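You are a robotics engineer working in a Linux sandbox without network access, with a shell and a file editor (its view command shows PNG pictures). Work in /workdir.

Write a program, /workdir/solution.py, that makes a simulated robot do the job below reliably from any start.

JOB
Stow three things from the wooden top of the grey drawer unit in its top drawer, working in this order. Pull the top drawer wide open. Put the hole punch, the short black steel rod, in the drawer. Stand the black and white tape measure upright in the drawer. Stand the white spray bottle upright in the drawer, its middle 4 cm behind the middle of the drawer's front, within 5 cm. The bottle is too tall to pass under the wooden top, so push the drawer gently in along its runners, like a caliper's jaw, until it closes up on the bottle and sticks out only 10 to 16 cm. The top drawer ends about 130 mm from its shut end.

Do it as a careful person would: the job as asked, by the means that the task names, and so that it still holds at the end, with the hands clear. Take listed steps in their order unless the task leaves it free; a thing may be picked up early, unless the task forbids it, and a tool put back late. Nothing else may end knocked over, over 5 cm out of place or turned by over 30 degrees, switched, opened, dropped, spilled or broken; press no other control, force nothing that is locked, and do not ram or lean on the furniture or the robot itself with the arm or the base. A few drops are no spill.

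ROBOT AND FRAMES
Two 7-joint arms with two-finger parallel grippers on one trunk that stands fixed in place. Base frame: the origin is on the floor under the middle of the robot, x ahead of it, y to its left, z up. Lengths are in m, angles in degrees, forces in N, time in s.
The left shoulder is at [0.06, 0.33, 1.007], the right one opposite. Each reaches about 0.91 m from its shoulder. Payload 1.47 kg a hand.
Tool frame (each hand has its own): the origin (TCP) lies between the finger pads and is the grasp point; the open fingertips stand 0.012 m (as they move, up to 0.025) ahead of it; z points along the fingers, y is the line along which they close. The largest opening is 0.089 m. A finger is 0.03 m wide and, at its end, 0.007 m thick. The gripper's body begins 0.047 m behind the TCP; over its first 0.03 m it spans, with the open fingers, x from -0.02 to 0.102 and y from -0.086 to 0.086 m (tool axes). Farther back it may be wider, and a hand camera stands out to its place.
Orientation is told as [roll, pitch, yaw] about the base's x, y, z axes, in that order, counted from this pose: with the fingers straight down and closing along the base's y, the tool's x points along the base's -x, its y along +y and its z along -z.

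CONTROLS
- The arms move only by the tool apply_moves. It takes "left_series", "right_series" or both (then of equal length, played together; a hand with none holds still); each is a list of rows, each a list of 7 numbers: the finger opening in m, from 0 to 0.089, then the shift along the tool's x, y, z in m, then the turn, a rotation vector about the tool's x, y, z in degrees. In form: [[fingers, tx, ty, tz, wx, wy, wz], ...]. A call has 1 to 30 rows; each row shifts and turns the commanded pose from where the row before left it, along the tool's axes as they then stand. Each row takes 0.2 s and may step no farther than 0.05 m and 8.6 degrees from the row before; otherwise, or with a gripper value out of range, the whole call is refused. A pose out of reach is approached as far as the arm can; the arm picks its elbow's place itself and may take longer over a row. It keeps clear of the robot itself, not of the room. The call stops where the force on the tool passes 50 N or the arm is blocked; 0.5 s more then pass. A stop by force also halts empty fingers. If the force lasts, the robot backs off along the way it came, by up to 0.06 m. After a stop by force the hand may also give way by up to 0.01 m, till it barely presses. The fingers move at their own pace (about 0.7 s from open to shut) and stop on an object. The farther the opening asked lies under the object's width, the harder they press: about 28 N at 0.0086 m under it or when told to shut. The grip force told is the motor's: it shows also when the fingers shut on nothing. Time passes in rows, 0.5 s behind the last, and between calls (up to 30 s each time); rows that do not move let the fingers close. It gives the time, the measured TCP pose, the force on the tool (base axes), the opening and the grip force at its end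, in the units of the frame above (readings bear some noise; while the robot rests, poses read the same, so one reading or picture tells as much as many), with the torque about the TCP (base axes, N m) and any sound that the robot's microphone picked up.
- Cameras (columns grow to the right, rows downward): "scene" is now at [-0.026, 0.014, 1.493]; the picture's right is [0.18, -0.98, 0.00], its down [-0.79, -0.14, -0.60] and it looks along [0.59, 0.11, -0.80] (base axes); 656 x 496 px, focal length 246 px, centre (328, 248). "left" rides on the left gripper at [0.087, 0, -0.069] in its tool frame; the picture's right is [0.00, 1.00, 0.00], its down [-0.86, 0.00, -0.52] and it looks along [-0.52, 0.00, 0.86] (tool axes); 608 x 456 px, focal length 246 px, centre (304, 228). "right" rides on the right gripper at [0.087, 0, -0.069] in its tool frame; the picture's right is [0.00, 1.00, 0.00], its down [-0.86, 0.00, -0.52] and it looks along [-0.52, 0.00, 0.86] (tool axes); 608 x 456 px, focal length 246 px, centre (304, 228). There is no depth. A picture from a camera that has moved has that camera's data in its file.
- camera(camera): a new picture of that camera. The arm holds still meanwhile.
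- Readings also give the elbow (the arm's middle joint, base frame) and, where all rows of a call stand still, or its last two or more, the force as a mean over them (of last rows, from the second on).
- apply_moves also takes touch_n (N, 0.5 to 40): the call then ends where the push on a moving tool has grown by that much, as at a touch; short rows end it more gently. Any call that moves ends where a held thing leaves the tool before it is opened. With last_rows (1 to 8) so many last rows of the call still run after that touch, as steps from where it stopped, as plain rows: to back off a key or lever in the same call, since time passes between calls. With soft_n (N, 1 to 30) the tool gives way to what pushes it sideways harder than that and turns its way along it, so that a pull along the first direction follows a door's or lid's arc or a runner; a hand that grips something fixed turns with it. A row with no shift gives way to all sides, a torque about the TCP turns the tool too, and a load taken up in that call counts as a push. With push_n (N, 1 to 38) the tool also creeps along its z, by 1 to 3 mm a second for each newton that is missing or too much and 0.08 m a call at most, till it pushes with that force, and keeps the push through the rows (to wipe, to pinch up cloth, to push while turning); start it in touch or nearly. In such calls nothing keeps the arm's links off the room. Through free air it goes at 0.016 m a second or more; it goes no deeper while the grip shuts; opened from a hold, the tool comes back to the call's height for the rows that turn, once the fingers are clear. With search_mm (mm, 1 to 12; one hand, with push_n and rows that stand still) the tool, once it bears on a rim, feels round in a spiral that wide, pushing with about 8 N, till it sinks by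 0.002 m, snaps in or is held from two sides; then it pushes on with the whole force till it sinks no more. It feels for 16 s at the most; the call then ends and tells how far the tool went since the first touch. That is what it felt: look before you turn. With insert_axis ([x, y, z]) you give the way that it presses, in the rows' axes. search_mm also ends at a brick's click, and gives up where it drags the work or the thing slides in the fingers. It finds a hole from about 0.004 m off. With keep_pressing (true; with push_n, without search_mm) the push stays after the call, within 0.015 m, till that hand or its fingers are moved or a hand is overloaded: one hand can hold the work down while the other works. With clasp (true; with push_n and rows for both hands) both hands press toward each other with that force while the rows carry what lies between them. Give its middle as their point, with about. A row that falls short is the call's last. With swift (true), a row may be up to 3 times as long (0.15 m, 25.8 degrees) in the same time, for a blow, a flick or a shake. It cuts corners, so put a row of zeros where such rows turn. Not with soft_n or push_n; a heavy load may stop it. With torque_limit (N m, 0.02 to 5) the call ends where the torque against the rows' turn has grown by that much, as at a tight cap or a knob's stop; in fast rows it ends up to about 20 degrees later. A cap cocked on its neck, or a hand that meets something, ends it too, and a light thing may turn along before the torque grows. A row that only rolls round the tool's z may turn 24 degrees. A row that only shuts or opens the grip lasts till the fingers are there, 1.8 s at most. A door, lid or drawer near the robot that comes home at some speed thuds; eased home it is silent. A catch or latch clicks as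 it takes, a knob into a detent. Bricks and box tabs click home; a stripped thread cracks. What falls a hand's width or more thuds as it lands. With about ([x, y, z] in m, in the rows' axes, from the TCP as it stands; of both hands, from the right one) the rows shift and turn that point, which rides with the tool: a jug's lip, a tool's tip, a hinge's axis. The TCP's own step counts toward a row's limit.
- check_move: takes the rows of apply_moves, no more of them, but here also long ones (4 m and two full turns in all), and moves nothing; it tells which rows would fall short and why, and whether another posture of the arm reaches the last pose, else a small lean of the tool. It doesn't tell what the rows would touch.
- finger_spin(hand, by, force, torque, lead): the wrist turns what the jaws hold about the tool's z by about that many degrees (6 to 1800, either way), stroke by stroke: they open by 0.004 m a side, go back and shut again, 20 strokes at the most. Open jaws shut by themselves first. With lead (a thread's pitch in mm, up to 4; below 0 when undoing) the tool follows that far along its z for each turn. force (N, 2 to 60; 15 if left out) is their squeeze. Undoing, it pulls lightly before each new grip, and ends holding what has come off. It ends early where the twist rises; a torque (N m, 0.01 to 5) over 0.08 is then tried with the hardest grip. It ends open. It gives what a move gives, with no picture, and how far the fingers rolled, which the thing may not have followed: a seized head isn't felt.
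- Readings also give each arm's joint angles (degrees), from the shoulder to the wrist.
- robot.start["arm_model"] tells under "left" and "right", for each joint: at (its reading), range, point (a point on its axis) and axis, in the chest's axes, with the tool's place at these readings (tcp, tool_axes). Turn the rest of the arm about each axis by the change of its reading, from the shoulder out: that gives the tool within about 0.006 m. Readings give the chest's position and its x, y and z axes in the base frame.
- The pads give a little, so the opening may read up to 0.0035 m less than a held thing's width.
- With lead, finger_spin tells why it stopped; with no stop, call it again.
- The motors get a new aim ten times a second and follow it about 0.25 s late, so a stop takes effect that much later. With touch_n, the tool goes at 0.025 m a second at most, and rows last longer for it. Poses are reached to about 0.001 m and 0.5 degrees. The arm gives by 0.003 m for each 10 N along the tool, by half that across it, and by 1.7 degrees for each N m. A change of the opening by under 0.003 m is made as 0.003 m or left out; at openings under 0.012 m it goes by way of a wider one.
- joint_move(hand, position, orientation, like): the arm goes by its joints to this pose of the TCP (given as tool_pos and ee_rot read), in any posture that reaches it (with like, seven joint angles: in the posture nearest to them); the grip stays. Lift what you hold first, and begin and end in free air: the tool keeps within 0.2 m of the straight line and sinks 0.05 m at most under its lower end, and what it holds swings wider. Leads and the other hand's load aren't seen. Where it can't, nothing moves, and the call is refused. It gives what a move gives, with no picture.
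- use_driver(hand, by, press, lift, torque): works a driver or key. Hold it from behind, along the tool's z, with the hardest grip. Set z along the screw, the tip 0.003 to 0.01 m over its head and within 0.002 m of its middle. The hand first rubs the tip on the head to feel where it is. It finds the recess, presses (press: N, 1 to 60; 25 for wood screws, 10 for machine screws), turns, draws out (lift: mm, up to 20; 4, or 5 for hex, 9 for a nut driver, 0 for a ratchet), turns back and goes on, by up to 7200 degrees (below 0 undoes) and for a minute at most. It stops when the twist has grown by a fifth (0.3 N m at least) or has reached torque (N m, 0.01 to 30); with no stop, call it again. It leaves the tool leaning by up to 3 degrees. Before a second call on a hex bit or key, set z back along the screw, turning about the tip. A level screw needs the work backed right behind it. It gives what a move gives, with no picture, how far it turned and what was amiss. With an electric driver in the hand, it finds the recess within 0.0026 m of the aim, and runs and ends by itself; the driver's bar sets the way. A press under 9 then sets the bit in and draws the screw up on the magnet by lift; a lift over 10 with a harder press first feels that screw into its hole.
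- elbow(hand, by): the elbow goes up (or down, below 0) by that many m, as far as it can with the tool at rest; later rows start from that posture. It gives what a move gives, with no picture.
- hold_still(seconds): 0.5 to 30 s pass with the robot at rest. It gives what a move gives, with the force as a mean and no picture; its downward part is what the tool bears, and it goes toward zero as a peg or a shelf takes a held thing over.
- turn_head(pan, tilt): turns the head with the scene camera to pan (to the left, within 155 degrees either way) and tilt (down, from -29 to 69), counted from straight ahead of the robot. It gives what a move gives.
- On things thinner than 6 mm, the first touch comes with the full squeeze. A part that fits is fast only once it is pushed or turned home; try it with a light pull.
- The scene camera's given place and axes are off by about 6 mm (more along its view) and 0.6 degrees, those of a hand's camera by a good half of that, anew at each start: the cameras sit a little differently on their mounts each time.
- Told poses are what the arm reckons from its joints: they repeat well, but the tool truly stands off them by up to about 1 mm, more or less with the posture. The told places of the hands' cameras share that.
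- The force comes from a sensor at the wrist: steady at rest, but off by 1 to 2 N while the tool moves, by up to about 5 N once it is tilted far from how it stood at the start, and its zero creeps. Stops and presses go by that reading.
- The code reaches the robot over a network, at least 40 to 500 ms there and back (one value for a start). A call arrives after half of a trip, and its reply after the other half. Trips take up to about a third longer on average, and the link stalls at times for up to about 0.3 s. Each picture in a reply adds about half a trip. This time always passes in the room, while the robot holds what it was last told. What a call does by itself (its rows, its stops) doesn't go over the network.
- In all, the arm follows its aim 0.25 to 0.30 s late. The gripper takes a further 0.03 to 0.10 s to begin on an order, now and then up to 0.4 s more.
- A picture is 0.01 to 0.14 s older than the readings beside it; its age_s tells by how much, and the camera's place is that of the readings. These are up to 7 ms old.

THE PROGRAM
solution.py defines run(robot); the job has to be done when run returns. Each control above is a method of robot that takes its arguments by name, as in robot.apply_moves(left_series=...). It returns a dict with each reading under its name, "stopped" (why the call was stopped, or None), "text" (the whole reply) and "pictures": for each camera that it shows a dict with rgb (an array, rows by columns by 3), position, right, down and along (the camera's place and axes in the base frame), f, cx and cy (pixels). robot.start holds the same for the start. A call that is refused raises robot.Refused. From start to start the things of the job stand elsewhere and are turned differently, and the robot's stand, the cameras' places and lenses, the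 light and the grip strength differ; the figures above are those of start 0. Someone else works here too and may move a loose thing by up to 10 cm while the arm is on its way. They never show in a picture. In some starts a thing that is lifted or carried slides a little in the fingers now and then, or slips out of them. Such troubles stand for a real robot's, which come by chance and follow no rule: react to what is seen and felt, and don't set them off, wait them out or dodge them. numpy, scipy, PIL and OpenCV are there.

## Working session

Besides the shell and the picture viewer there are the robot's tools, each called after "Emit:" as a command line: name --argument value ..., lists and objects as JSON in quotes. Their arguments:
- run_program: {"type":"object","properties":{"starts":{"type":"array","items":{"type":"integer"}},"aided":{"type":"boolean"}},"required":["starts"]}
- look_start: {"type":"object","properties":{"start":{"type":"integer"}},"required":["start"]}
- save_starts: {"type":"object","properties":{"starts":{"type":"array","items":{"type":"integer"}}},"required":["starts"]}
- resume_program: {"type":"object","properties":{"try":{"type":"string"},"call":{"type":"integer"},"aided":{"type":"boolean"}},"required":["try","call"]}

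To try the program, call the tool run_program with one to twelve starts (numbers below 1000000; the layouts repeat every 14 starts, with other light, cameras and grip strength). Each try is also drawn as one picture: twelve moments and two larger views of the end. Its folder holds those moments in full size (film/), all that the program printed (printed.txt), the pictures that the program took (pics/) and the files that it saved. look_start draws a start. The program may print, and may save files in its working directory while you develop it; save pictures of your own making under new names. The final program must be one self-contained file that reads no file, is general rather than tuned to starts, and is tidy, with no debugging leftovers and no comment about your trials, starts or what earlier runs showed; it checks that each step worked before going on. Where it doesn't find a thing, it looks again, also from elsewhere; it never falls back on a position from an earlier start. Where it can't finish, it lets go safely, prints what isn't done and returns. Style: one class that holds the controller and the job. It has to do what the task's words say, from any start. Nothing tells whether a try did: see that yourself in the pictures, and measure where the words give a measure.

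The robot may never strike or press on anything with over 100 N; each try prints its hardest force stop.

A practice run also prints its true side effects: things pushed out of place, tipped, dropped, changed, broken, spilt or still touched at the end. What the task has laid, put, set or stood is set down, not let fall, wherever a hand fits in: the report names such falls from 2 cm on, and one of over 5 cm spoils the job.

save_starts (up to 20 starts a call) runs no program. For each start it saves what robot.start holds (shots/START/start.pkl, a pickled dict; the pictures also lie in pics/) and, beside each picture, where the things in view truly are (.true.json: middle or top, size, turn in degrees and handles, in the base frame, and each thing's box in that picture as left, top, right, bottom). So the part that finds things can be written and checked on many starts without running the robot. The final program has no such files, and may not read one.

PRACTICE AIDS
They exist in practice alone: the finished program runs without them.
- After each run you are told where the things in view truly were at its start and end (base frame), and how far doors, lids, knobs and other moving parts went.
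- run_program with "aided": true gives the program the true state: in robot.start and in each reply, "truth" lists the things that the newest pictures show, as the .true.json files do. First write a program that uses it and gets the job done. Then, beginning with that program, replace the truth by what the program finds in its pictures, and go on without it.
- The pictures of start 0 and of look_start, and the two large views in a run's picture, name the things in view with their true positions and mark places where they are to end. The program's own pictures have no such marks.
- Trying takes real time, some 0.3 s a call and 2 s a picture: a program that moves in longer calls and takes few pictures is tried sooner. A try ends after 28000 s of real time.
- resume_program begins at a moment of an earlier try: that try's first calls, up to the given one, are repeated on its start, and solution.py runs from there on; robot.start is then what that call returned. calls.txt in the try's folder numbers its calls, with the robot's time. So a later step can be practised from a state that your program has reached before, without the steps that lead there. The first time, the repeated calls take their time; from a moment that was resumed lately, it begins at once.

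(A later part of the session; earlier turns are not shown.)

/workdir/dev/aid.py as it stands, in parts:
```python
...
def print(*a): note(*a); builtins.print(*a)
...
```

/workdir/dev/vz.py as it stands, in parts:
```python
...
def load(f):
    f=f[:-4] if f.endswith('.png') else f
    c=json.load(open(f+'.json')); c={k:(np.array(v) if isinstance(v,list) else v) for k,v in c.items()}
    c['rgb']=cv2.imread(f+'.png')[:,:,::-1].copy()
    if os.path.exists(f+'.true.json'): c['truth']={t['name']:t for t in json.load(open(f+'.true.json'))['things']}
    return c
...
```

```bash
cd /workdir/dev; sed -n 820,1300p stow.py; cat aid.py
```

```text
            distance, angle = apart(pose, expected)
            if distance > slack or angle > 15:
                self.move(hand, [expected @ shift(z=-0.1)])
                return False
            self.move(hand, [pose @ shift(z=-back), pose @ shift(z=-0.05)])
        if name == PUNCH:
            self.feel(hand, shift(z=-0.008) @ pose)
            if abs(self.tool(hand)[2, 3] - pose[2, 3]) > 0.007:
                raise RuntimeError("the fingers met something beside the punch")
            self.move(hand, [shift(z=0.0015) @ self.tool(hand)])
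        elif self.feel(hand, pose, 3):
            raise RuntimeError(f"the fingers met the {name}")
        self.inspect(hand, name)
        if norm(self.grasp_pose(name, grip, width)[:2, 3] - pose[:2, 3]) > 0.015:
            raise RuntimeError(f"the {name} is not between the fingers")
        return True

    def pick(self, name, spots):
        """Take hold of a thing and lift it a little; returns the hand, or None if none gets at it."""
        self.set_down.discard(name)
        for _ in range(3):
            plan = self.plan_pick(name, spots)
            if not plan:
                return None
            hand, grip, width, path = plan
            self.jaws[hand] = self.jaw_gap(name, width)
            self.move(hand, path)
            if self.approach(hand, name, grip, width):
                break
        else:
            raise RuntimeError(f"the {name} is never where it was seen")
        self.held = name, inv(self.grasp_pose(name, grip, width)) @ self.places[name]
        if abs(self.set_jaws(hand, 0) - width) > 0.008:
            raise RuntimeError(f"the jaws missed the {name}")
        del self.places[name]
        self.move(hand, [shift(z=LIFT) @ self.tool(hand)], stride=0.008)
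        return hand

    def lower(self, hand, level):
        """Bring the held thing straight down till it meets the face at this level."""
        name, in_hand = self.held
        cover = np.array(THINGS[name]["balls"])
        height = (carry_points(self.tool(hand) @ in_hand, cover[:, :3])[:, 2] - cover[:, 3]).min() - level
        goal = shift(z=-height - 0.015) @ self.tool(hand)
        if height > 0.06:
            self.move(hand, [shift(z=0.055 - height) @ self.tool(hand)], stride=0.02)
        met = self.feel(hand, goal, 2.5)
        if self.width(hand) < 0.005:
            raise RuntimeError(f"the {name} slipped from the jaws")
        if not met:
            raise RuntimeError(f"the {name} met nothing to stand on")
        self.held = name, inv(self.tool(hand)) @ shift(z=goal[2, 3] + 0.015 - self.tool(hand)[2, 3]) @ self.tool(hand) @ in_hand

    def release(self, hand):
        """Open the jaws a little and back away from whatever is between them."""
        if self.held:
            name, in_hand = self.held
            pose = self.tool(hand) @ in_hand
            self.places[name], self.held = shift(z=self.level_under(pose) - pose[2, 3]) @ pose, None
        self.set_jaws(hand, min(OPEN, self.width(hand) + 0.018))
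        back = self.tool(hand) @ shift(z=-0.06)
        self.move(hand, [back, shift(z=0.04) @ back], stride=0.015)

    def transfer(self, name, spots):
        """Take a thing to one of the spots; False if no hand gets at it."""
        hand, level = self.pick(name, spots), self.level_under(spots[0][0])
        if not hand:
            return False
        if self.check_load(hand) > 0.015:
            raise RuntimeError(f"the {name} slid in the jaws")
        way = self.carry_way(hand, self.tool(hand), self.held, self.width(hand), spots)
        if not way:
            raise RuntimeError(f"there is no clear way for the {name}")
        path, (_, low, over, _) = way
        self.move(hand, path, stride=0.025, swing=6)
        self.lower(hand, level)
        if apart(low, over)[0] > 0.01:
            raised = shift(z=0.02) @ self.tool(hand)
            self.move(hand, [raised, shift(*(over - low)[:3, 3]) @ raised], stride=0.015)
            self.lower(hand, level)
        self.release(hand)
        return True

    def stow(self, name):
        """Put a thing in the drawer or, where another one bars the way, move that one aside."""
        if name not in self.places:
            raise RuntimeError(f"the {name} is nowhere to be seen")
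        if self.transfer(name, self.spots_in_drawer(name)):
            self.set_down.add(name)
            return
        level = self.level_under(self.places[name])
        others = [other for other, pose in self.places.items() if other != name and self.level_under(pose) == level]
        for other in sorted(others, key=lambda other: apart(self.places[other], self.places[name])[0] - 0.1 * (other == BOTTLE)):
            if self.transfer(other, self.spots_in_drawer(other) if level else self.spots_aside(name)):
                return
        raise RuntimeError(f"no hand gets at the {name}")

    def stowed(self, name):
        pose = self.places.get(name)
        if name not in self.set_down or pose is None or self.level_under(pose) != FLOOR_LEVEL:
            return False
        if name == BOTTLE:
            behind = pose[0, 3] - self.inner_face()
            return pose[2, 2] > 0.98 and abs(pose[0, 0]) < 0.3 and behind < 0.058 and abs(pose[1, 3]) < 0.04
        return name == PUNCH or pose[2, 2] > 0.98

    # ---- The job ----

    def steps_left(self):
        """What is still to do, in order, as (words, action)."""
        steps = [(f"stow the {name}", lambda name=name: self.stow(name)) for name in THINGS if not self.stowed(name)]
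        if steps and self.opening < self.widest() - 0.03:
            steps.insert(0, ("pull the drawer wide open", self.open_drawer))
        if steps or self.opening > self.closed_up() + 0.008:
            steps.append(("push the drawer up to the bottle", self.close_drawer))
        return steps

    def let_go(self):
        """Set down what is held, and free the hands."""
        for hand in HANDS:
            if self.parked(hand):
                continue
            if self.held and self.width(hand) > 0.005:
                try:
                    self.lower(hand, self.level_under(self.tool(hand) @ self.held[1]))
                except RuntimeError as trouble:
                    print(f"Trouble: {trouble}.")
            self.release(hand)

    def work(self):
        self.find_unit()
        for _ in range(16):
            try:
                self.park(*HANDS)
                self.survey()
                steps = self.steps_left()
                if not steps:
                    print("The job is done.")
                    return
                steps[0][1]()
            except RuntimeError as trouble:
                print(f"Trouble: {trouble}.")
                self.let_go()
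        print("Not done:", "; ".join(words for words, _ in self.steps_left()))


def run(robot):
    Stower(robot).work()


import time,pickle,builtins,traceback
LOG=[]; OUT=open('log.txt','w')
def note(*a): builtins.print(*a,file=OUT,flush=True)
def print(*a): note(*a); builtins.print(*a)
class Logged(Stower):
    seen={}
    def truth(self): return {t['name']:t for t in self.state.get('truth',[])}
    def true_pose(self,t):
        n=t['name']; c=t['centre']
        if n==PUNCH: P=shift(c[0],c[1],c[2]-0.006)@turn('z',t['yaw']-90)
        elif n==TAPE: P=shift(c[0],c[1],c[2]-0.0335)@turn('z',t['yaw'])
        else: P=shift(c[0],c[1],c[2]-0.135)@turn('z',t['yaw'])@shift(0.0035)
        return inv(self.unit)@P
    tag='?'
    def call(self,control,**a):
        r=super().call(control,**a)
        if control=='apply_moves':
            h='left' if 'left_series' in a else 'right'; T=self.tool(h); tw=self.posture(h,T)
            note('  %5.1f %s n%d'%(r['t'],h[0],len(a[h+'_series'])),{k:v for k,v in a.items() if 'series' not in k} or '',np.round(T[:3,3],4).tolist(),'F',r[h+'_force'],'w',r[h+'_gripper_width'],'q',[int(q) for q in r[h+'_joint angles']],'st %.1f'%tw[3],(r['stopped'] or '').replace('the force on the tool changed by as much as was asked','TOUCH').split(';')[0][:100],*[l for l in r['text'].split('\n') if l.startswith('heard')])
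        if control=='joint_move': note('  JM',a['hand'],r['t'],r[a['hand']+'_joint angles'],r['stopped'])
        if control=='camera':
            c=a['camera']
            LOG.append(dict(tag=self.tag,cam=c,n=len(LOG),pic={k:(cv2.imencode('.png',v)[1] if k=='rgb' else v) for k,v in r['pictures'][c].items()},truth=self.truth(),unit=self.unit.copy(),opening=self.opening,held=self.held,places=dict(self.places),state={k:v for k,v in self.state.items() if k not in('pictures','truth','text')}))
        for n,t in self.truth().items():
            if n in THINGS and self.opening>0.33 and abs(self.truth().get('top drawer',{'now':self.opening})['now']-self.opening)<0.004:
                o=self.seen.get(n); now=(*t['centre'],t['yaw'],t['tilt'])
                if o and not(self.held and self.held[0]==n) and (norm(np.subtract(o[:3],now[:3]))>0.004 or abs((o[3]-now[3]+180)%360-180)>6 or abs(o[4]-now[4])>4): note('MOVED',r['t'],n,o,'->',now)
                self.seen[n]=now
        return r
    def reachable(self,hand,path):
        r=self.robot.check_move(**{f"{hand}_series": self.rows(hand, path, 1.0, 180)})
        if 'fall short' in r['text']: note('   CHECK',len(path),r['text'][:150])
        return 'fall short' not in r['text']
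    def plan_pick(self,name,spots):
        t=time.process_time(); p=super().plan_pick(name,spots)
        if not p: note('PLAN',name,None,'cpu %.1f'%(time.process_time()-t)); return p
        G=self.grasp_pose(name,p[1],p[2])
        note('PLAN',name,p[0],'z',np.round(G[:3,2],2).tolist(),'x',np.round(G[:3,0],2).tolist(),np.round(p[1][:3,3],3).tolist(),p[2],'cpu %.1f'%(time.process_time()-t))
        return p
class Aided(Logged):
    def find_unit(self):
        hd=self.truth()['top drawer']['handles'][0]; self.unit=shift(hd[0]-0.004,hd[1],0.895)
        for n,t in self.truth().items():
            if n in THINGS: self.places[n]=self.true_pose(t)
    def update(self,cams,tag):
        self.tag=tag
        for c in cams:
            self.call('camera',camera=c)
            for n,t in self.truth().items():
                if n in THINGS and not (self.held and self.held[0]==n):
                    if n!=PUNCH and t['tilt']>8: note('LYING',t); raise SystemError('lying')
                    self.places[n]=self.true_pose(t)
        note(tag,len(LOG)-1,'open %.4f'%self.opening,[(n[:5],t['centre'],t.get('yaw'),t.get('tilt')) for n,t in self.truth().items() if n in THINGS])
    def survey(self): self.update(('left','right','scene'),'SURVEY')
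    def inspect(self,hand,name): self.update((hand,),'INSPECT')
    def check_load(self,hand):
        self.update((hand,),'LOAD'); n,ih=self.held
        if n not in self.truth(): return 0
        d=inv(self.tool(hand)@ih)@self.true_pose(self.truth()[n]); note('SLID',n,np.round(d[:3,3]*1000).tolist(),self.truth()[n]['tilt'])
        return norm(d[:3,3])
def run(robot):
    try: Aided(robot).work()
    except Exception: print(traceback.format_exc()[-600:])
    finally: pickle.dump(LOG,open('log.pkl','wb'))
```

```bash
cd /workdir/dev; for f in logs.py fake.py pv.py t1.py t3.py sh.py mont.py; do echo "#### $f"; cat $f; done; ls ../runs ../shots | head -120; cat ../runs/010_start2/log.txt | head -90
```

```text
#### logs.py
import pickle,glob,cv2,numpy as np,sys
from numpy.linalg import inv,norm
from stow import *
def read(run):
    L=pickle.load(open(run+'/log.pkl','rb'))
    old=int(run.split('/')[-1][:3])<=10
    for e in L:
        if old:
            e['unit']=e['unit']@shift(0.001); e['places']={n:shift(-0.001)@P for n,P in e['places'].items()}
        p=e['pic']; p['rgb']=cv2.imdecode(p['rgb'],1)
        for k in('position','right','down','along'): p[k]=np.array(p[k])
    return L
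def tool(state,hand):
    roll,pitch,yaw=state[f"{hand}_ee_rot"]
    return shift(*state[f"{hand}_tool_pos"])@turn("z",yaw)@turn("y",pitch)@turn("x",roll)@aim((0,0,0))
def true_pose(t):
    n=t['name']; c=t['centre']
    if n==PUNCH: return shift(c[0],c[1],c[2]-0.006)@turn('z',t['yaw']-90)
    if n==TAPE: return shift(c[0],c[1],c[2]-0.0335)@turn('z',t['yaw'])
    return shift(c[0],c[1],c[2]-0.135)@turn('z',t['yaw'])@shift(0.0035)
#### fake.py
from logs import *
import stow
class Fake:
    def __init__(s,start): s.start=start
    def check_move(s,**k): return {'text':'every row is in reach'}
def at(run,idx=-1):
    L=pickle.load(open(run+'/log.pkl','rb')); e=L[idx]
    st=pickle.load(open('../shots/0/start.pkl','rb')); S=Stower(Fake(st)); S.state.update(e['state']); S.unit=e['unit']; S.opening=e['opening']; S.places=dict(e['places'])
    return S
#### pv.py
from fake import *
from mont import mont
START=pickle.load(open('../shots/0/start.pkl','rb'))
def ctx(e,S=None):
    S=S or Stower(Fake(START)); S.state.update(e['state']); S.unit=e['unit'].copy(); S.opening=e['opening']; S.places=dict(e['places']); S.held=e['held']
    return S
def view(S,e,align=False): 
    v=S.prepare(S.make_view(e['cam'],e['pic']),align); v['rgb']=e['pic']['rgb']; return v
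def classes(v):
    sh=v['colours']; im=sh[0][...,None]*[80,160,200]+sh[1][...,None]*[230,230,230]+sh[3][...,None]*[0,0,255]
    im[v['hidden']]=im[v['hidden']]*0.5+[100,30,0]
    return im.astype(np.uint8)
def overlay(S,v,poses,k=1,box=None,im=None):
    im=(v['rgb'][:,:,::-1] if im is None else im).copy()
    x0,y0,x1,y1=box or (0,0,im.shape[1],im.shape[0])
    im=cv2.resize(im[y0:y1,x0:x1],None,fx=k,fy=k,interpolation=cv2.INTER_CUBIC)
    def poly(pts,col):
        o=S.outline(v,pts)
        if o is not None: cv2.polylines(im,[np.int32(((o/16+0.5-[x0,y0])*k-0.5)*16)],True,col,1,cv2.LINE_AA,4)
    poly(TOP_POINTS,(255,0,0)); poly(lattice(np.linspace(S.inner_face(),0.1,9),np.linspace(-1,1,9)*INNER_HALF_WIDTH,(WALL_TOP,)),(0,255,255))
    for n,P in poses.items():
        for paint,pts in THINGS[n]['parts']: poly(carry_points(P,pts),{ORANGE:(255,255,0),WHITE:(0,200,0),BLACK:(255,0,255),STREAK:(255,0,255)}.get(paint,(128,128,0)))
    return im
def truths(S,e): return {n:inv(S.unit)@true_pose(t) for n,t in e['truth'].items() if n in THINGS}
#### t1.py
from pv import *
import time
def sur(S,views):
    out={}
    S.places={}
    for n in (BOTTLE,TAPE,PUNCH):
        P,q,a=S.locate(views,n); out[n]=(P,q,a)
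        if P is not None and q>0.1: S.places[n]=P; S.discount(views,n)
    return out
def err(n,P,T):
    d=(P[:3,3]-T[:3,3])*1000; y=np.degrees(np.arctan2(P[1,0],P[0,0])-np.arctan2(T[1,0],T[0,0])); m=360 if n==BOTTLE else 180
    return d,(y+m/2)%m-m/2
if __name__=='__main__':
  for run in sorted(sum((glob.glob('../runs/'+a) for a in sys.argv[1:]),[])):
    L=read(run); S=None; sv=[e for e in L if e['tag']=='SURVEY']; last=None
    for k in range(0,len(sv),3):
        es=sv[k:k+3]; T={}; views=[]; t=time.time()
        for e in es: S=ctx(e,S); T.update(truths(S,e)); views.append(view(S,e,True))
        key=str([np.round(P,2) for P in T.values()])
        if key==last: continue
        last=key
        o=sur(S,views); line='%s %2d o%.2f'%(run[8:],es[0]['n'],S.opening)
        for n,(P,q,a) in o.items():
            if P is None: line+=' | %s none %s'%(n[:5],'MISS' if n in T else '')+' '*20; continue
            if n in T:
                d,y=err(n,P,T[n]); bad=norm(d)>12 or abs(y)>12
                line+=' | %s%s %4.0f%4.0f %4.0f° q%.2f a%5.1f%s'%(n[:3],'d' if T[n][2,3]<-0.05 else 't',d[0],d[1],y,q,a*1e4,' BAD' if bad else '    ')
            else: line+=' | %s   unseen      q%.2f a%5.1f    '%(n[:3],q,a*1e4)
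        print(line,'%.1fs'%(time.time()-t),flush=True)
#### t3.py
from t1 import *
from multiprocessing import Pool
def job(run):
    L=read(run); S=None; out=[]; rng=np.random.default_rng(1)
    for e in L:
        S=ctx(e,S)
        if e['tag']=='SURVEY':
            if e['n']<3: view(S,e)
            continue
        if e['cam']=='scene': continue
        T=truths(S,e); tl=S.tool(e['cam'])
        if e['tag']=='INSPECT' and T:
            n=min(T,key=lambda n:norm(carry_points(T[n],np.array([THINGS[n]['mark'][1]]))[0]-tl[:3,3]))
            dist=norm(carry_points(T[n],np.array([THINGS[n]['mark'][1]]))[0]-tl[:3,3])
            S.places.update(T); V=[S.without_others(view(S,e),n)]
            r=[]; w,W=S.search(V,n)
            for mag,ang in((0.005,4),(0.01,8),(0.025,0),(0.04,15),(0.07,30)):
                a=rng.uniform(0,6.3); Q=shift(mag*np.cos(a),mag*np.sin(a))@S.spun(n,T[n],ang*rng.choice([-1,1]))
                b,P=S.refine(V,n,Q,S.nudges(n)); d,y=err(n,P,T[n]); g=S.gains(V[0],n,P)
                r.append([norm(d),abs(y),b,S.agreement(V[0],n,P),apart(P,Q)[0]*1000,apart(P,Q)[1],b/max(w,0.1),norm(err(n,W,T[n])[0]) if W is not None else -1])
            out.append((run[8:],e['n'],n,'d' if T[n][2,3]<-0.05 else 't',dist,r))
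    return out
if __name__=='__main__':
    cv2.setNumThreads(1); R=sum(Pool(2).map(job,sorted(glob.glob('../runs/010_*')+glob.glob('../runs/009_start[14567]'))),[])
    pickle.dump(R,open('/tmp/r.pkl','wb'))
    for n in THINGS:
      for lv in 'td':
        A=np.array([r[5] for r in R if r[2]==n and r[3]==lv]).reshape(-1,5,8); I=[r for r in R if r[2]==n and r[3]==lv]
        if not len(A): continue
        G=A[:,:2].reshape(-1,8)
        print(n,lv,len(A),'good: score min',np.sort(G[:,2])[:4].round(1),'q min',np.sort(G[:,3])[:4].round(2),'err',np.median(G[:,:2],0).round(1),G[:,:2].max(0).round(1),'moved max',G[:,4:6].max(0).round(1),'ratio min',np.sort(G[:,6])[:8].round(2))
        for i,j in zip(*np.where((A[...,3]>0.5)&(A[...,4]<17)&(A[...,0]>20)&(A[...,6]>0.6))): print('     bad',I[i][:2],'dist %.2f'%I[i][4],j,A[i,j].round(2))
#### sh.py
from pv import *
import json,os
def shot(k):
    st=pickle.load(open(f'../shots/{k}/start.pkl','rb')); T={}
    for c in('scene','left','right'):
        d=json.load(open(f'../shots/{k}/pics/000_{c}.true.json'))
        for t in (d if isinstance(d,list) else d.get('things',d)): T[t['name']]=t
    h=T['top drawer']['handles'][0]
    return st,T,shift(h[0]-0.0044,h[1],0.895)
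KS=sorted(int(k) for k in os.listdir('../shots'))
if __name__=='__main__':
    R=[]
    for k in KS:
        st,T,U=shot(k); S=Stower(Fake(st)); S.unit=U
        for c,p in st['pictures'].items():
            v=S.make_view(c,p); m=S.stencil(v,[TOP_POINTS])&~v['hidden']; r,b,l=v['tones']; w=m&(r-b>0.3)
            R.append([k,np.median(r[w]),np.median(b[w]),np.median((r-b)[w]),*np.percentile(r[w],[5,95]),np.median(l[w]),w.sum()/m.sum()])
    R=np.array(R); np.set_printoptions(suppress=True,precision=3)
    print(np.percentile(R,[0,2,10,50,90,98,100],axis=0))
    print(R[np.argsort(R[:,1])[[0,1,2,-3,-2,-1]]])
    for k in (0,14*8,14*9,1,113,127): st,T,U=shot(k); print(k,U[:3,3],[(T[n]['centre'],T[n]['yaw']) for n in THINGS if n in T],st['head pan, tilt'],st['left_tool_pos'],round(st['pictures']['left']['f']))
#### mont.py
import sys,cv2,numpy as np
def mont(files,out,cols=3,scale=1.0,label=True):
    ims=[cv2.imread(f) if isinstance(f,str) else f for f in files]
    H=max(i.shape[0] for i in ims);W=max(i.shape[1] for i in ims)
    ims=[cv2.copyMakeBorder(i,0,H-i.shape[0],0,W-i.shape[1],0) for i in ims]
    if label:
        for i,f in zip(ims,files):
            if isinstance(f,str): cv2.putText(i,f.split('/')[-1][:-4],(3,14),0,0.5,(0,255,255),1)
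    while len(ims)%cols: ims.append(np.zeros_like(ims[0]))
    m=np.vstack([np.hstack(ims[i:i+cols]) for i in range(0,len(ims),cols)])
    if scale!=1: m=cv2.resize(m,None,fx=scale,fy=scale,interpolation=cv2.INTER_AREA if scale<1 else cv2.INTER_CUBIC)
    cv2.imwrite(out,m)
if __name__=='__main__':
    mont(sys.argv[4:],sys.argv[1],int(sys.argv[2]),float(sys.argv[3]))
../runs:
002_start12
003_start0
004_start0
005_start0
006_start0
007_start10
007_start13
008_start0
009_start1
009_start2
009_start3
009_start4
009_start5
009_start6
009_start7
010_start10
010_start11
010_start12
010_start13
010_start2
010_start3
010_start8
010_start9

../shots:
0
1
10
100
101
102
103
104
105
106
107
108
109
11
110
111
112
113
114
115
116
117
118
119
12
120
121
122
123
124
125
126
127
128
129
13
130
131
132
133
134
135
136
137
138
139
2
3
4
5
6
7
8
9
    6.9 l n30  [-0.2013, 0.2364, 0.2914] F [-0.2, -0.4, 0.1] w 0.0888 q [20, -24, -12, 104, 14, 108, 69] st 0.0 
   10.3 l n14  [-0.24, 0.3807, 0.3052] F [0.1, 0.1, 0.1] w 0.0888 q [-6, -51, -15, 123, 12, 93, 120] st 0.0 
   17.1 r n30  [-0.2017, -0.2372, 0.3381] F [0.5, -0.2, 0.4] w 0.0888 q [22, -21, -14, 93, 15, 115, 71] st 0.0 
   20.6 r n14  [-0.2403, -0.3801, 0.3054] F [0.8, -0.6, 0.6] w 0.0888 q [-4, -51, -15, 123, 12, 93, 121] st 0.0 
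SURVEY 2 open 0.0000 [('hole ', [0.648, -0.003, 0.901], 180.0, 88), ('tape ', [0.792, -0.072, 0.928], 158.0, 1), ('spray', [0.716, 0.136, 1.03], -93.0, 0)]
   27.8 r n30  [-0.1348, -0.0605, -0.0334] F [-0.8, -1.0, -1.1] w 0.0701 q [61, 36, 2, 103, -48, 98, 48] st 0.0 
   30.4 r n10  [-0.0709, -0.0003, -0.0964] F [0.1, -3.1, 0.6] w 0.0701 q [68, 39, -5, 131, -114, 83, 83] st 2.1 
   31.4 r n2  [-0.0303, -0.0005, -0.0956] F [-0.1, -2.7, 0.4] w 0.0701 q [65, 41, -8, 127, -119, 79, 82] st 2.3 
   34.0 r n13 {'touch_n': 3.0} [0.009, -0.0011, -0.0962] F [-1.7, -3.1, 0.9] w 0.0701 q [62, 43, -9, 122, -123, 76, 81] st 2.5 stopped in row 10 (right hand): TOUCH
   34.9 r n1  [0.0029, 0.0002, -0.0946] F [0.3, -3.0, 0.4] w 0.0701 q [62, 42, -9, 123, -122, 76, 81] st 2.5 
   36.3 r n2 {'soft_n': 2} [0.0021, -0.0003, -0.0951] F [-1.3, -5.5, 1.6] w 0.0333 q [62, 42, -9, 123, -122, 76, 81] st 2.5 
   38.5 r n8  [-0.0247, -0.0004, -0.0958] F [4.3, -3.0, 0.4] w 0.0333 q [64, 41, -7, 126, -119, 79, 81] st 2.3 
   40.7 r n8  [-0.1194, -0.0004, -0.0958] F [4.2, -2.8, 0.3] w 0.0333 q [71, 37, 0, 135, -108, 86, 83] st 1.7 
   42.2 r n2  [-0.1206, 0.0003, -0.0947] F [0.5, -2.8, 0.3] w 0.0701 q [71, 37, 0, 135, -108, 87, 83] st 1.7 
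   43.2 r n2  [-0.1554, -0.0006, -0.0909] F [0.4, -3.2, 0.5] w 0.0701 q [74, 35, 2, 137, -104, 89, 83] st 1.4 
   47.5 r n16  [-0.0764, 0.0801, 0.0431] F [0.7, -0.1, -0.1] w 0.0659 q [47, 21, -2, 94, 1, 64, -45] st 0.0 
   48.6 r n2  [-0.0771, 0.0801, 0.0084] F [0.0, 0.1, -0.3] w 0.0659 q [47, 22, -2, 97, 1, 59, -45] st 0.0 
   51.3 r n10 {'touch_n': 4} [-0.0763, 0.0805, -0.0373] F [0.5, 0.2, 0.5] w 0.0659 q [47, 26, -1, 100, 0, 53, -45] st 0.0 
   54.2 r n2  [-0.0762, 0.08, -0.0376] F [0.7, 0.1, 0.3] w 0.0301 q [47, 26, -1, 100, 1, 53, -45] st 0.0 
   59.1 r n21  [-0.3176, 0.0799, -0.0376] F [4.4, -0.8, 0.1] w 0.0301 q [59, 3, 8, 132, 0, 44, -20] st 0.0 
   61.9 r n11 {'touch_n': 12} [-0.3502, 0.08, -0.0378] F [4.7, -1.4, 0.1] w 0.0301 q [61, 1, 10, 134, 0, 43, -17] st 0.0 
   64.3 r n2  [-0.3502, 0.0796, -0.0388] F [0.5, 0.0, 0.0] w 0.0547 q [61, 1, 10, 134, 0, 43, -17] st 0.0 
   65.6 r n3  [-0.352, 0.0809, 0.0446] F [0.6, 0.2, 0.1] w 0.0547 q [61, -5, 11, 127, 1, 57, -18] st 0.0 
   72.4 r n30  [-0.2468, -0.3509, 0.2893] F [0.5, -0.7, 0.8] w 0.088 q [-2, -50, -14, 124, 13, 96, 111] st 0.0 
   73.4 r n2  [-0.2407, -0.3793, 0.3054] F [0.7, -0.6, 0.5] w 0.088 q [-8, -51, -14, 123, 14, 93, 119] st 0.0 
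SURVEY 5 open 0.3952 [('hole ', [0.648, -0.003, 0.901], 180.0, 88), ('tape ', [0.792, -0.072, 0.928], 158.0, 1), ('spray', [0.716, 0.136, 1.03], -93.0, 0)]
PLAN hole punch right z [0.0, 0.34, -0.94] x [-0.0, -0.94, -0.34] [0.0, 0.0, 0.006] 0.012 cpu 0.8
   80.2 r n20  [0.1089, -0.0367, 0.1241] F [0.5, 0.1, 0.4] w 0.0424 q [11, 32, 13, 69, 12, 72, 109] st 0.0 
INSPECT 6 open 0.3952 [('hole ', [0.648, -0.003, 0.901], 180.0, 88), ('tape ', [0.792, -0.072, 0.928], 158.0, 1), ('spray', [0.716, 0.136, 1.03], -93.0, 0)]
   82.4 r n3  [0.1101, -0.0205, 0.0769] F [0.4, 0.0, 0.6] w 0.0424 q [13, 33, 12, 73, 12, 65, 109] st 0.0 
INSPECT 7 open 0.3952 [('hole ', [0.648, -0.003, 0.901], 180.0, 88), ('tape ', [0.792, -0.072, 0.928], 158.0, 1), ('spray', [0.716, 0.136, 1.03], -93.0, 0)]
   83.6 r n2  [0.1099, -0.0206, 0.0779] F [0.7, -0.5, 0.7] w 0.0424 q [12, 33, 13, 74, 12, 65, 108] st 0.0 
   86.8 r n12 {'touch_n': 3.0} [0.11, -0.004, 0.0278] F [0.7, -0.1, 0.5] w 0.0424 q [14, 36, 12, 77, 12, 58, 108] st 0.0 stopped in row 12 (right hand): TOUCH
   87.6 r n1  [0.1096, -0.0042, 0.0289] F [0.7, -0.3, 0.4] w 0.0424 q [14, 36, 12, 77, 12, 58, 108] st 0.0 
INSPECT 8 open 0.3952 [('hole ', [0.648, -0.003, 0.901], 180.0, 88), ('tape ', [0.792, -0.072, 0.928], 158.0, 1), ('spray', [0.716, 0.136, 1.03], -93.0, 0)]
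   89.2 r n2  [0.1095, -0.0042, 0.0294] F [0.5, -0.1, 0.6] w 0.0109 q [14, 36, 12, 77, 12, 59, 108] st 0.0 
   90.6 r n4  [0.1093, -0.0043, 0.0539] F [0.5, -0.3, 0.0] w 0.0109 q [14, 35, 12, 74, 12, 62, 109] st 0.0 
LOAD 9 open 0.3952 [('hole ', [0.648, -0.003, 0.926], 174.0, 87), ('tape ', [0.792, -0.072, 0.928], 158.0, 1), ('spray', [0.716, 0.136, 1.03], -93.0, 0)]
SLID hole punch [1.0, -0.0, 2.0] 87
   94.8 r n16  [-0.0899, 0.1299, 0.0571] F [0.8, -0.2, 0.4] w 0.0 q [26, 19, 20, 99, 13, 52, 113] st 0.0 stopped in row 16 (right hand): the held thing left the tool heard: thud
Trouble: the right hand did not arrive: stopped in row 16 (right hand): the held thing left the tool; the commanded pose is now the measured one.
   96.0 r n2  [-0.0901, 0.1301, 0.0572] F [0.7, 0.0, 0.4] w 0.0179 q [26, 19, 20, 99, 13, 52, 113] st 0.0 
MOVED 96.0 hole punch (0.46, 0.131, 0.78, -137.0, 104) -> (0.445, 0.126, 0.766, 5.0, 88)
   98.0 r n7  [-0.0844, 0.1104, 0.1532] F [0.5, -0.4, 0.2] w 0.0179 q [24, 14, 19, 89, 13, 66, 114] st 0.0 
  102.8 r n16  [-0.2381, -0.3797, 0.3043] F [0.6, -0.7, 0.6] w 0.0877 q [-4, -51, -16, 123, 11, 92, 121] st 0.0 
SURVEY 12 open 0.3952 [('hole ', [0.445, 0.126, 0.766], 5.0, 88), ('tape ', [0.792, -0.072, 0.928], 158.0, 1), ('spray', [0.716, 0.136, 1.03], -93.0, 0)]
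PLAN hole punch left z [0.0, 0.0, -1.0] x [0.09, -1.0, 0.0] [0.0, 0.0, 0.006] 0.012 cpu 1.3
  111.3 l n30  [-0.1024, 0.1418, 0.012] F [0.0, -0.5, 0.2] w 0.0424 q [46, -4, -18, 131, -3, 53, -42] st 0.0 
  112.3 l n2  [-0.0936, 0.1262, -0.0075] F [-0.2, 0.2, 0.1] w 0.0424 q [46, 0, -18, 131, 0, 49, -57] st 0.0 
INSPECT 13 open 0.3952 [('hole ', [0.445, 0.126, 0.766], 5.0, 88), ('tape ', [0.792, -0.072, 0.928], 158.0, 1), ('spray', [0.716, 0.136, 1.03], -93.0, 0)]
  113.7 l n3  [-0.0937, 0.1253, -0.0583] F [-0.1, -0.3, 0.4] w 0.0424 q [46, 5, -18, 134, 2, 40, -58] st 0.0 
INSPECT 14 open 0.3952 [('hole ', [0.445, 0.126, 0.766], 5.0, 88), ('tape ', [0.792, -0.072, 0.928], 158.0, 1), ('spray', [0.716, 0.136, 1.03], -93.0, 0)]
  114.9 l n2  [-0.093, 0.1267, -0.0583] F [-0.1, -0.5, 0.2] w 0.0424 q [46, 5, -18, 134, 2, 40, -58] st 0.0 
  118.1 l n12 {'touch_n': 3.0} [-0.0935, 0.125, -0.1113] F [0.0, 0.0, 0.8] w 0.0424 q [47, 13, -19, 135, 8, 32, -63] st 0.0 stopped in row 12 (left hand): TOUCH
  119.0 l n1  [-0.094, 0.1251, -0.1104] F [-0.3, -0.5, 0.2] w 0.0424 q [47, 13, -19, 135, 8, 32, -63] st 0.0 
INSPECT 15 open 0.3952 [('hole ', [0.445, 0.126, 0.766], 5.0, 88), ('tape ', [0.792, -0.072, 0.928], 158.0, 1), ('spray', [0.716, 0.136, 1.03], -93.0, 0)]
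  120.5 l n2  [-0.0941, 0.125, -0.1102] F [-0.2, -0.8, 0.7] w 0.0109 q [47, 13, -19, 135, 8, 32, -63] st 0.0 
  122.0 l n4  [-0.0939, 0.1256, -0.0849] F [-0.1, -0.3, -0.5] w 0.0109 q [48, 9, -20, 135, 5, 36, -61] st 0.0 
LOAD 16 open 0.3952 [('hole ', [0.444, 0.127, 0.791], 5.0, 90), ('tape ', [0.792, -0.072, 0.928], 158.0, 1), ('spray', [0.716, 0.136, 1.03], -93.0, 0)]
SLID hole punch [-1.0, -0.0, 2.0] 90
  124.7 l n28  [-0.0925, 0.0976, -0.0847] F [-0.2, 0.1, -0.1] w 0.0 q [43, 11, -12, 132, 4, 37, -103] st 0.0 stopped in row 10 (left hand): the held thing left the tool heard: thud
Trouble: the left hand did not arrive: stopped in row 10 (left hand): the held thing left the tool; the commanded pose is now the measured one.
  126.0 l n2  [-0.0925, 0.0976, -0.0845] F [-0.1, -0.1, 0.1] w 0.0179 q [43, 11, -12, 132, 4, 37, -103] st 0.0 
  128.2 l n8  [-0.0923, 0.098, 0.0157] F [0.0, -0.7, 0.0] w 0.0179 q [43, 0, -12, 126, 0, 53, -100] st 0.0 
  135.2 l n30  [-0.2017, 0.3091, 0.2327] F [0.0, -0.7, -0.2] w 0.0877 q [8, -31, -14, 119, 11, 100, 66] st 0.0 
  137.8 l n10  [-0.2383, 0.3799, 0.3049] F [0.5, 0.0, -0.4] w 0.0877 q [-14, -49, -11, 122, 17, 94, 115] st 0.0 
SURVEY 19 open 0.3952 [('hole ', [0.447, 0.105, 0.767], 149.0, 89), ('tape ', [0.792, -0.072, 0.928], 158.0, 1), ('spray', [0.716, 0.136, 1.03], -93.0, 0)]
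PLAN hole punch left z [0.0, 0.0, -1.0] x [-0.52, -0.86, 0.0] [0.0, 0.0, 0.006] 0.012 cpu 1.5
  146.5 l n30  [-0.1288, 0.1741, 0.0687] F [-0.3, -0.4, 0.1] w 0.0416 q [34, -11, -8, 128, -5, 69, -27] st 0.0 
  149.1 l n10  [-0.0911, 0.1052, -0.0089] F [0.1, -0.1, 0.4] w 0.0416 q [38, 1, -8, 129, 0, 49, -91] st 0.0 
INSPECT 20 open 0.3952 [('hole ', [0.447, 0.105, 0.767], 149.0, 89), ('tape ', [0.792, -0.072, 0.928], 158.0, 1), ('spray', [0.716, 0.136, 1.03], -93.0, 0)]
  150.5 l n3  [-0.0917, 0.1052, -0.0581] F [-0.3, -0.2, -0.1] w 0.0416 q [38, 7, -8, 132, 1, 41, -91] st 0.0 
INSPECT 21 open 0.3952 [('hole ', [0.447, 0.105, 0.767], 149.0, 89), ('tape ', [0.792, -0.072, 0.928], 158.0, 1), ('spray', [0.716, 0.136, 1.03], -93.0, 0)]
  151.6 l n2  [-0.092, 0.1051, -0.0581] F [-0.1, -0.4, 0.2] w 0.0416 q [38, 7, -8, 132, 1, 40, -92] st 0.0 
  154.8 l n12 {'touch_n': 3.0} [-0.0912, 0.1054, -0.1112] F [0.1, -0.4, 0.5] w 0.0416 q [41, 14, -11, 133, 5, 32, -94] st 0.0 stopped in row 12 (left hand): TOUCH
  155.6 l n1  [-0.0925, 0.1052, -0.1101] F [0.1, -0.5, -0.3] w 0.0416 q [41, 14, -11, 133, 5, 32, -94] st 0.0 
INSPECT 22 open 0.3952 [('hole ', [0.447, 0.105, 0.767], 149.0, 89), ('tape ', [0.792, -0.072, 0.928], 158.0, 1), ('spray', [0.716, 0.136, 1.03], -93.0, 0)]
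  157.2 l n2  [-0.0923, 0.1048, -0.1097] F [-0.3, -0.1, 0.3] w 0.0115 q [41, 14, -11, 133, 4, 33, -94] st 0.0 
  158.7 l n4  [-0.0916, 0.1052, -0.085] F [-0.2, -0.3, -0.8] w 0.0115 q [41, 10, -11, 132, 3, 37, -93] st 0.0 
LOAD 23 open 0.3952 [('hole ', [0.447, 0.106, 0.791], 149.0, 89), ('tape ', [0.792, -0.072, 0.928], 158.0, 1), ('spray', [0.716, 0.136, 1.03], -93.0, 0)]
SLID hole punch [1.0, 0.0, 1.0] 89
  162.1 l n16  [-0.0917, -0.0517, -0.0836] F [-0.7, -0.4, 0.3] w 0.0 q [46, 25, -1, 110, 0, 44, -120] st 0.0 stopped in row 13 (left hand): the held thing left the tool
Trouble: the left hand did not arrive: stopped in row 13 (left hand): the held thing left the tool; the commanded pose is now the measured one.
  163.3 l n2  [-0.0913, -0.0521, -0.0836] F [-0.3, -0.5, 0.2] w 0.0179 q [46, 25, -1, 109, 0, 44, -120] st 0.0 
  165.4 l n7  [-0.0917, -0.0523, 0.0157] F [-0.4, -0.2, -0.3] w 0.0179 q [45, 17, 0, 104, 0, 58, -120] st 0.0 
  172.3 l n30  [-0.2015, 0.2729, 0.2336] F [-0.1, -0.4, 0.3] w 0.0877 q [20, -30, -17, 118, 10, 99, 67] st 0.0 
  175.0 l n10  [-0.2381, 0.3804, 0.3057] F [-0.2, -0.3, 0.0] w 0.0877 q [-9, -50, -13, 123, 14, 93, 118] st 0.0 
SURVEY 26 open 0.3952 [('hole ', [0.453, -0.013, 0.766], -80.0, 88), ('tape ', [0.792, -0.072, 0.928], 158.0, 1), ('spray', [0.716, 0.136, 1.03], -93.0, 0)]
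PLAN hole punch left z [0.0, 0.0, -1.0] x [-0.98, -0.17, 0.0] [0.0, 0.0, 0.006] 0.012 cpu 1.1
  183.3 l n30  [-0.1253, 0.0856, 0.0689] F [-0.2, 0.0, 0.3] w 0.0416 q [46, -4, -8, 121, -7, 66, -52] st 0.0 
```

View /workdir/start0/pics/000_scene.png

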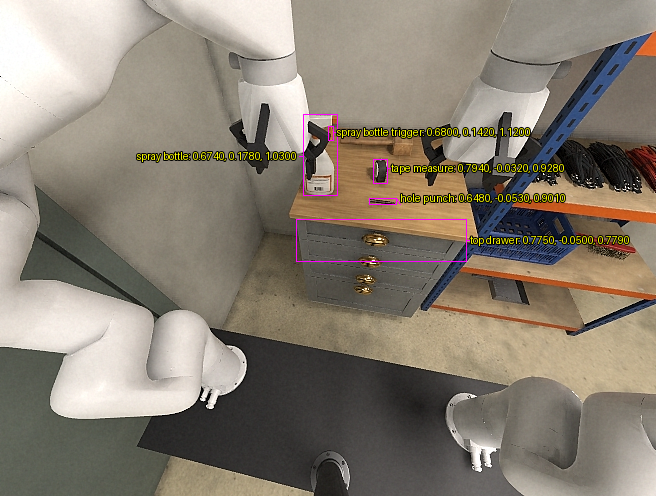

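```bash
cd /workdir/dev; cp stow.py stow_v3.py; grep -h -A0 "SLID" ../runs/009_*/log.txt ../runs/010_*/log.txt | grep -v hole | awk '{print}' | sort | uniq -c | sort -k3 | head -60; grep -h "Trouble" ../runs/009_*/log.txt ../runs/010_*/log.txt | cut -c1-110 | sort | uniq -c; python3 -c "
import pickle
st=pickle.load(open('../shots/0/start.pkl','rb')); print(st.keys()); print(st['pictures']['scene'].keys()); print(st['text'][:600])"
```

```text
     51 --
      1 SLID spray bottle [-1.0, -0.0, -3.0] 0
      1 SLID spray bottle [-1.0, -1.0, 0.0] 1
      1 SLID spray bottle [-2.0, -0.0, 0.0] 1
      1 SLID spray bottle [-2.0, -1.0, -0.0] 0
      1 SLID spray bottle [-3.0, -2.0, 2.0] 2
      1 SLID spray bottle [-3.0, 1.0, -3.0] 1
      1 SLID spray bottle [0.0, -0.0, -2.0] 0
      1 SLID spray bottle [0.0, -0.0, -4.0] 0
      1 SLID spray bottle [0.0, -0.0, 1.0] 0
      1 SLID spray bottle [1.0, -0.0, -2.0] 0
      1 SLID spray bottle [1.0, -0.0, -4.0] 0
      1 SLID spray bottle [1.0, -1.0, -3.0] 0
      1 SLID spray bottle [1.0, 0.0, -1.0] 0
      1 SLID spray bottle [1.0, 0.0, 0.0] 0
      1 SLID spray bottle [2.0, -0.0, -0.0] 1
      1 SLID spray bottle [2.0, 0.0, -1.0] 0
      1 SLID spray bottle [2.0, 0.0, -5.0] 0
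      1 SLID spray bottle [4.0, -1.0, -1.0] 1
      1 SLID spray bottle [4.0, -2.0, 0.0] 1
      1 SLID spray bottle [7.0, -1.0, -27.0] 0
      2 SLID tape measure [-0.0, -0.0, -0.0] 0
      1 SLID tape measure [-0.0, -0.0, -0.0] 1
      1 SLID tape measure [-0.0, -0.0, 0.0] 1
      1 SLID tape measure [-1.0, -1.0, -0.0] 0
      1 SLID tape measure [-1.0, 0.0, -0.0] 0
      1 SLID tape measure [0.0, 0.0, 0.0] 0
      1 SLID tape measure [1.0, -0.0, -0.0] 0
      1 SLID tape measure [1.0, -0.0, 0.0] 0
      1 SLID tape measure [1.0, -0.0, 0.0] 1
      1 SLID tape measure [1.0, 0.0, 0.0] 0
      1 SLID tape measure [2.0, 1.0, -1.0] 3
     28 Trouble: no hand gets at the tape measure.
      1 Trouble: the left hand did not arrive: stopped in row 10 (left hand): the held thing left the tool; the comman
      1 Trouble: the left hand did not arrive: stopped in row 13 (left hand): the held thing left the tool; the comman
      1 Trouble: the left hand did not arrive: stopped in row 7 (left hand): the held thing left the tool; the command
      1 Trouble: the right hand did not arrive: stopped in row 16 (right hand): the held thing left the tool; the comm
      1 Trouble: the spray bottle slid in the jaws.
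dict_keys(['stopped', 'text', 't', 'left_tool_pos', 'left_ee_rot', 'left_force', 'left_wrist_torque', 'left_gripper_width', 'left_grip_force', 'left_joint angles', 'left_elbow', 'right_tool_pos', 'right_ee_rot', 'right_force', 'right_wrist_torque', 'right_gripper_width', 'right_grip_force', 'right_joint angles', 'right_elbow', 'chest position', 'chest axes', 'head pan, tilt', 'pictures', 'arm_model'])
dict_keys(['position', 'right', 'down', 'along', 'f', 'cx', 'cy', 'age_s', 'rgb'])
t: 0.0
left_tool_pos: [0.3528, 0.1713, 1.2157]
left_ee_rot: [0.1, 0.0, 0.1]
left_force: [0.0, 0.0, 0.0]
left_wrist_torque: [0.0, 0.0, 0.0]
left_gripper_width: 0.0887
left_grip_force: 0.0
left_joint angles: [67.1, -24.0, -25.7, 95.4, -10.6, 106.3, -139.5]
left_elbow: [0.052, 0.4092, 1.2941]
right_tool_pos: [0.3641, -0.1439, 1.2251]
right_ee_rot: [0.0, 0.0, -0.1]
right_force: [0.0, 0.0, 0.0]
right_wrist_torque: [0.0, 0.0, 0.0]
right_gripper_width: 0.0887
right_grip_force: 0.1
right_joint angles: [65.0, -17.5, -24.6, 89.4, -7.5, 106.5, -140.7]
right_elbow: [0.0621, -0.378, 1.301]
chest position: grep: ../runs/009_*/log.txt: No such file or directory
grep: ../runs/009_*/log.txt: No such file or directory
```

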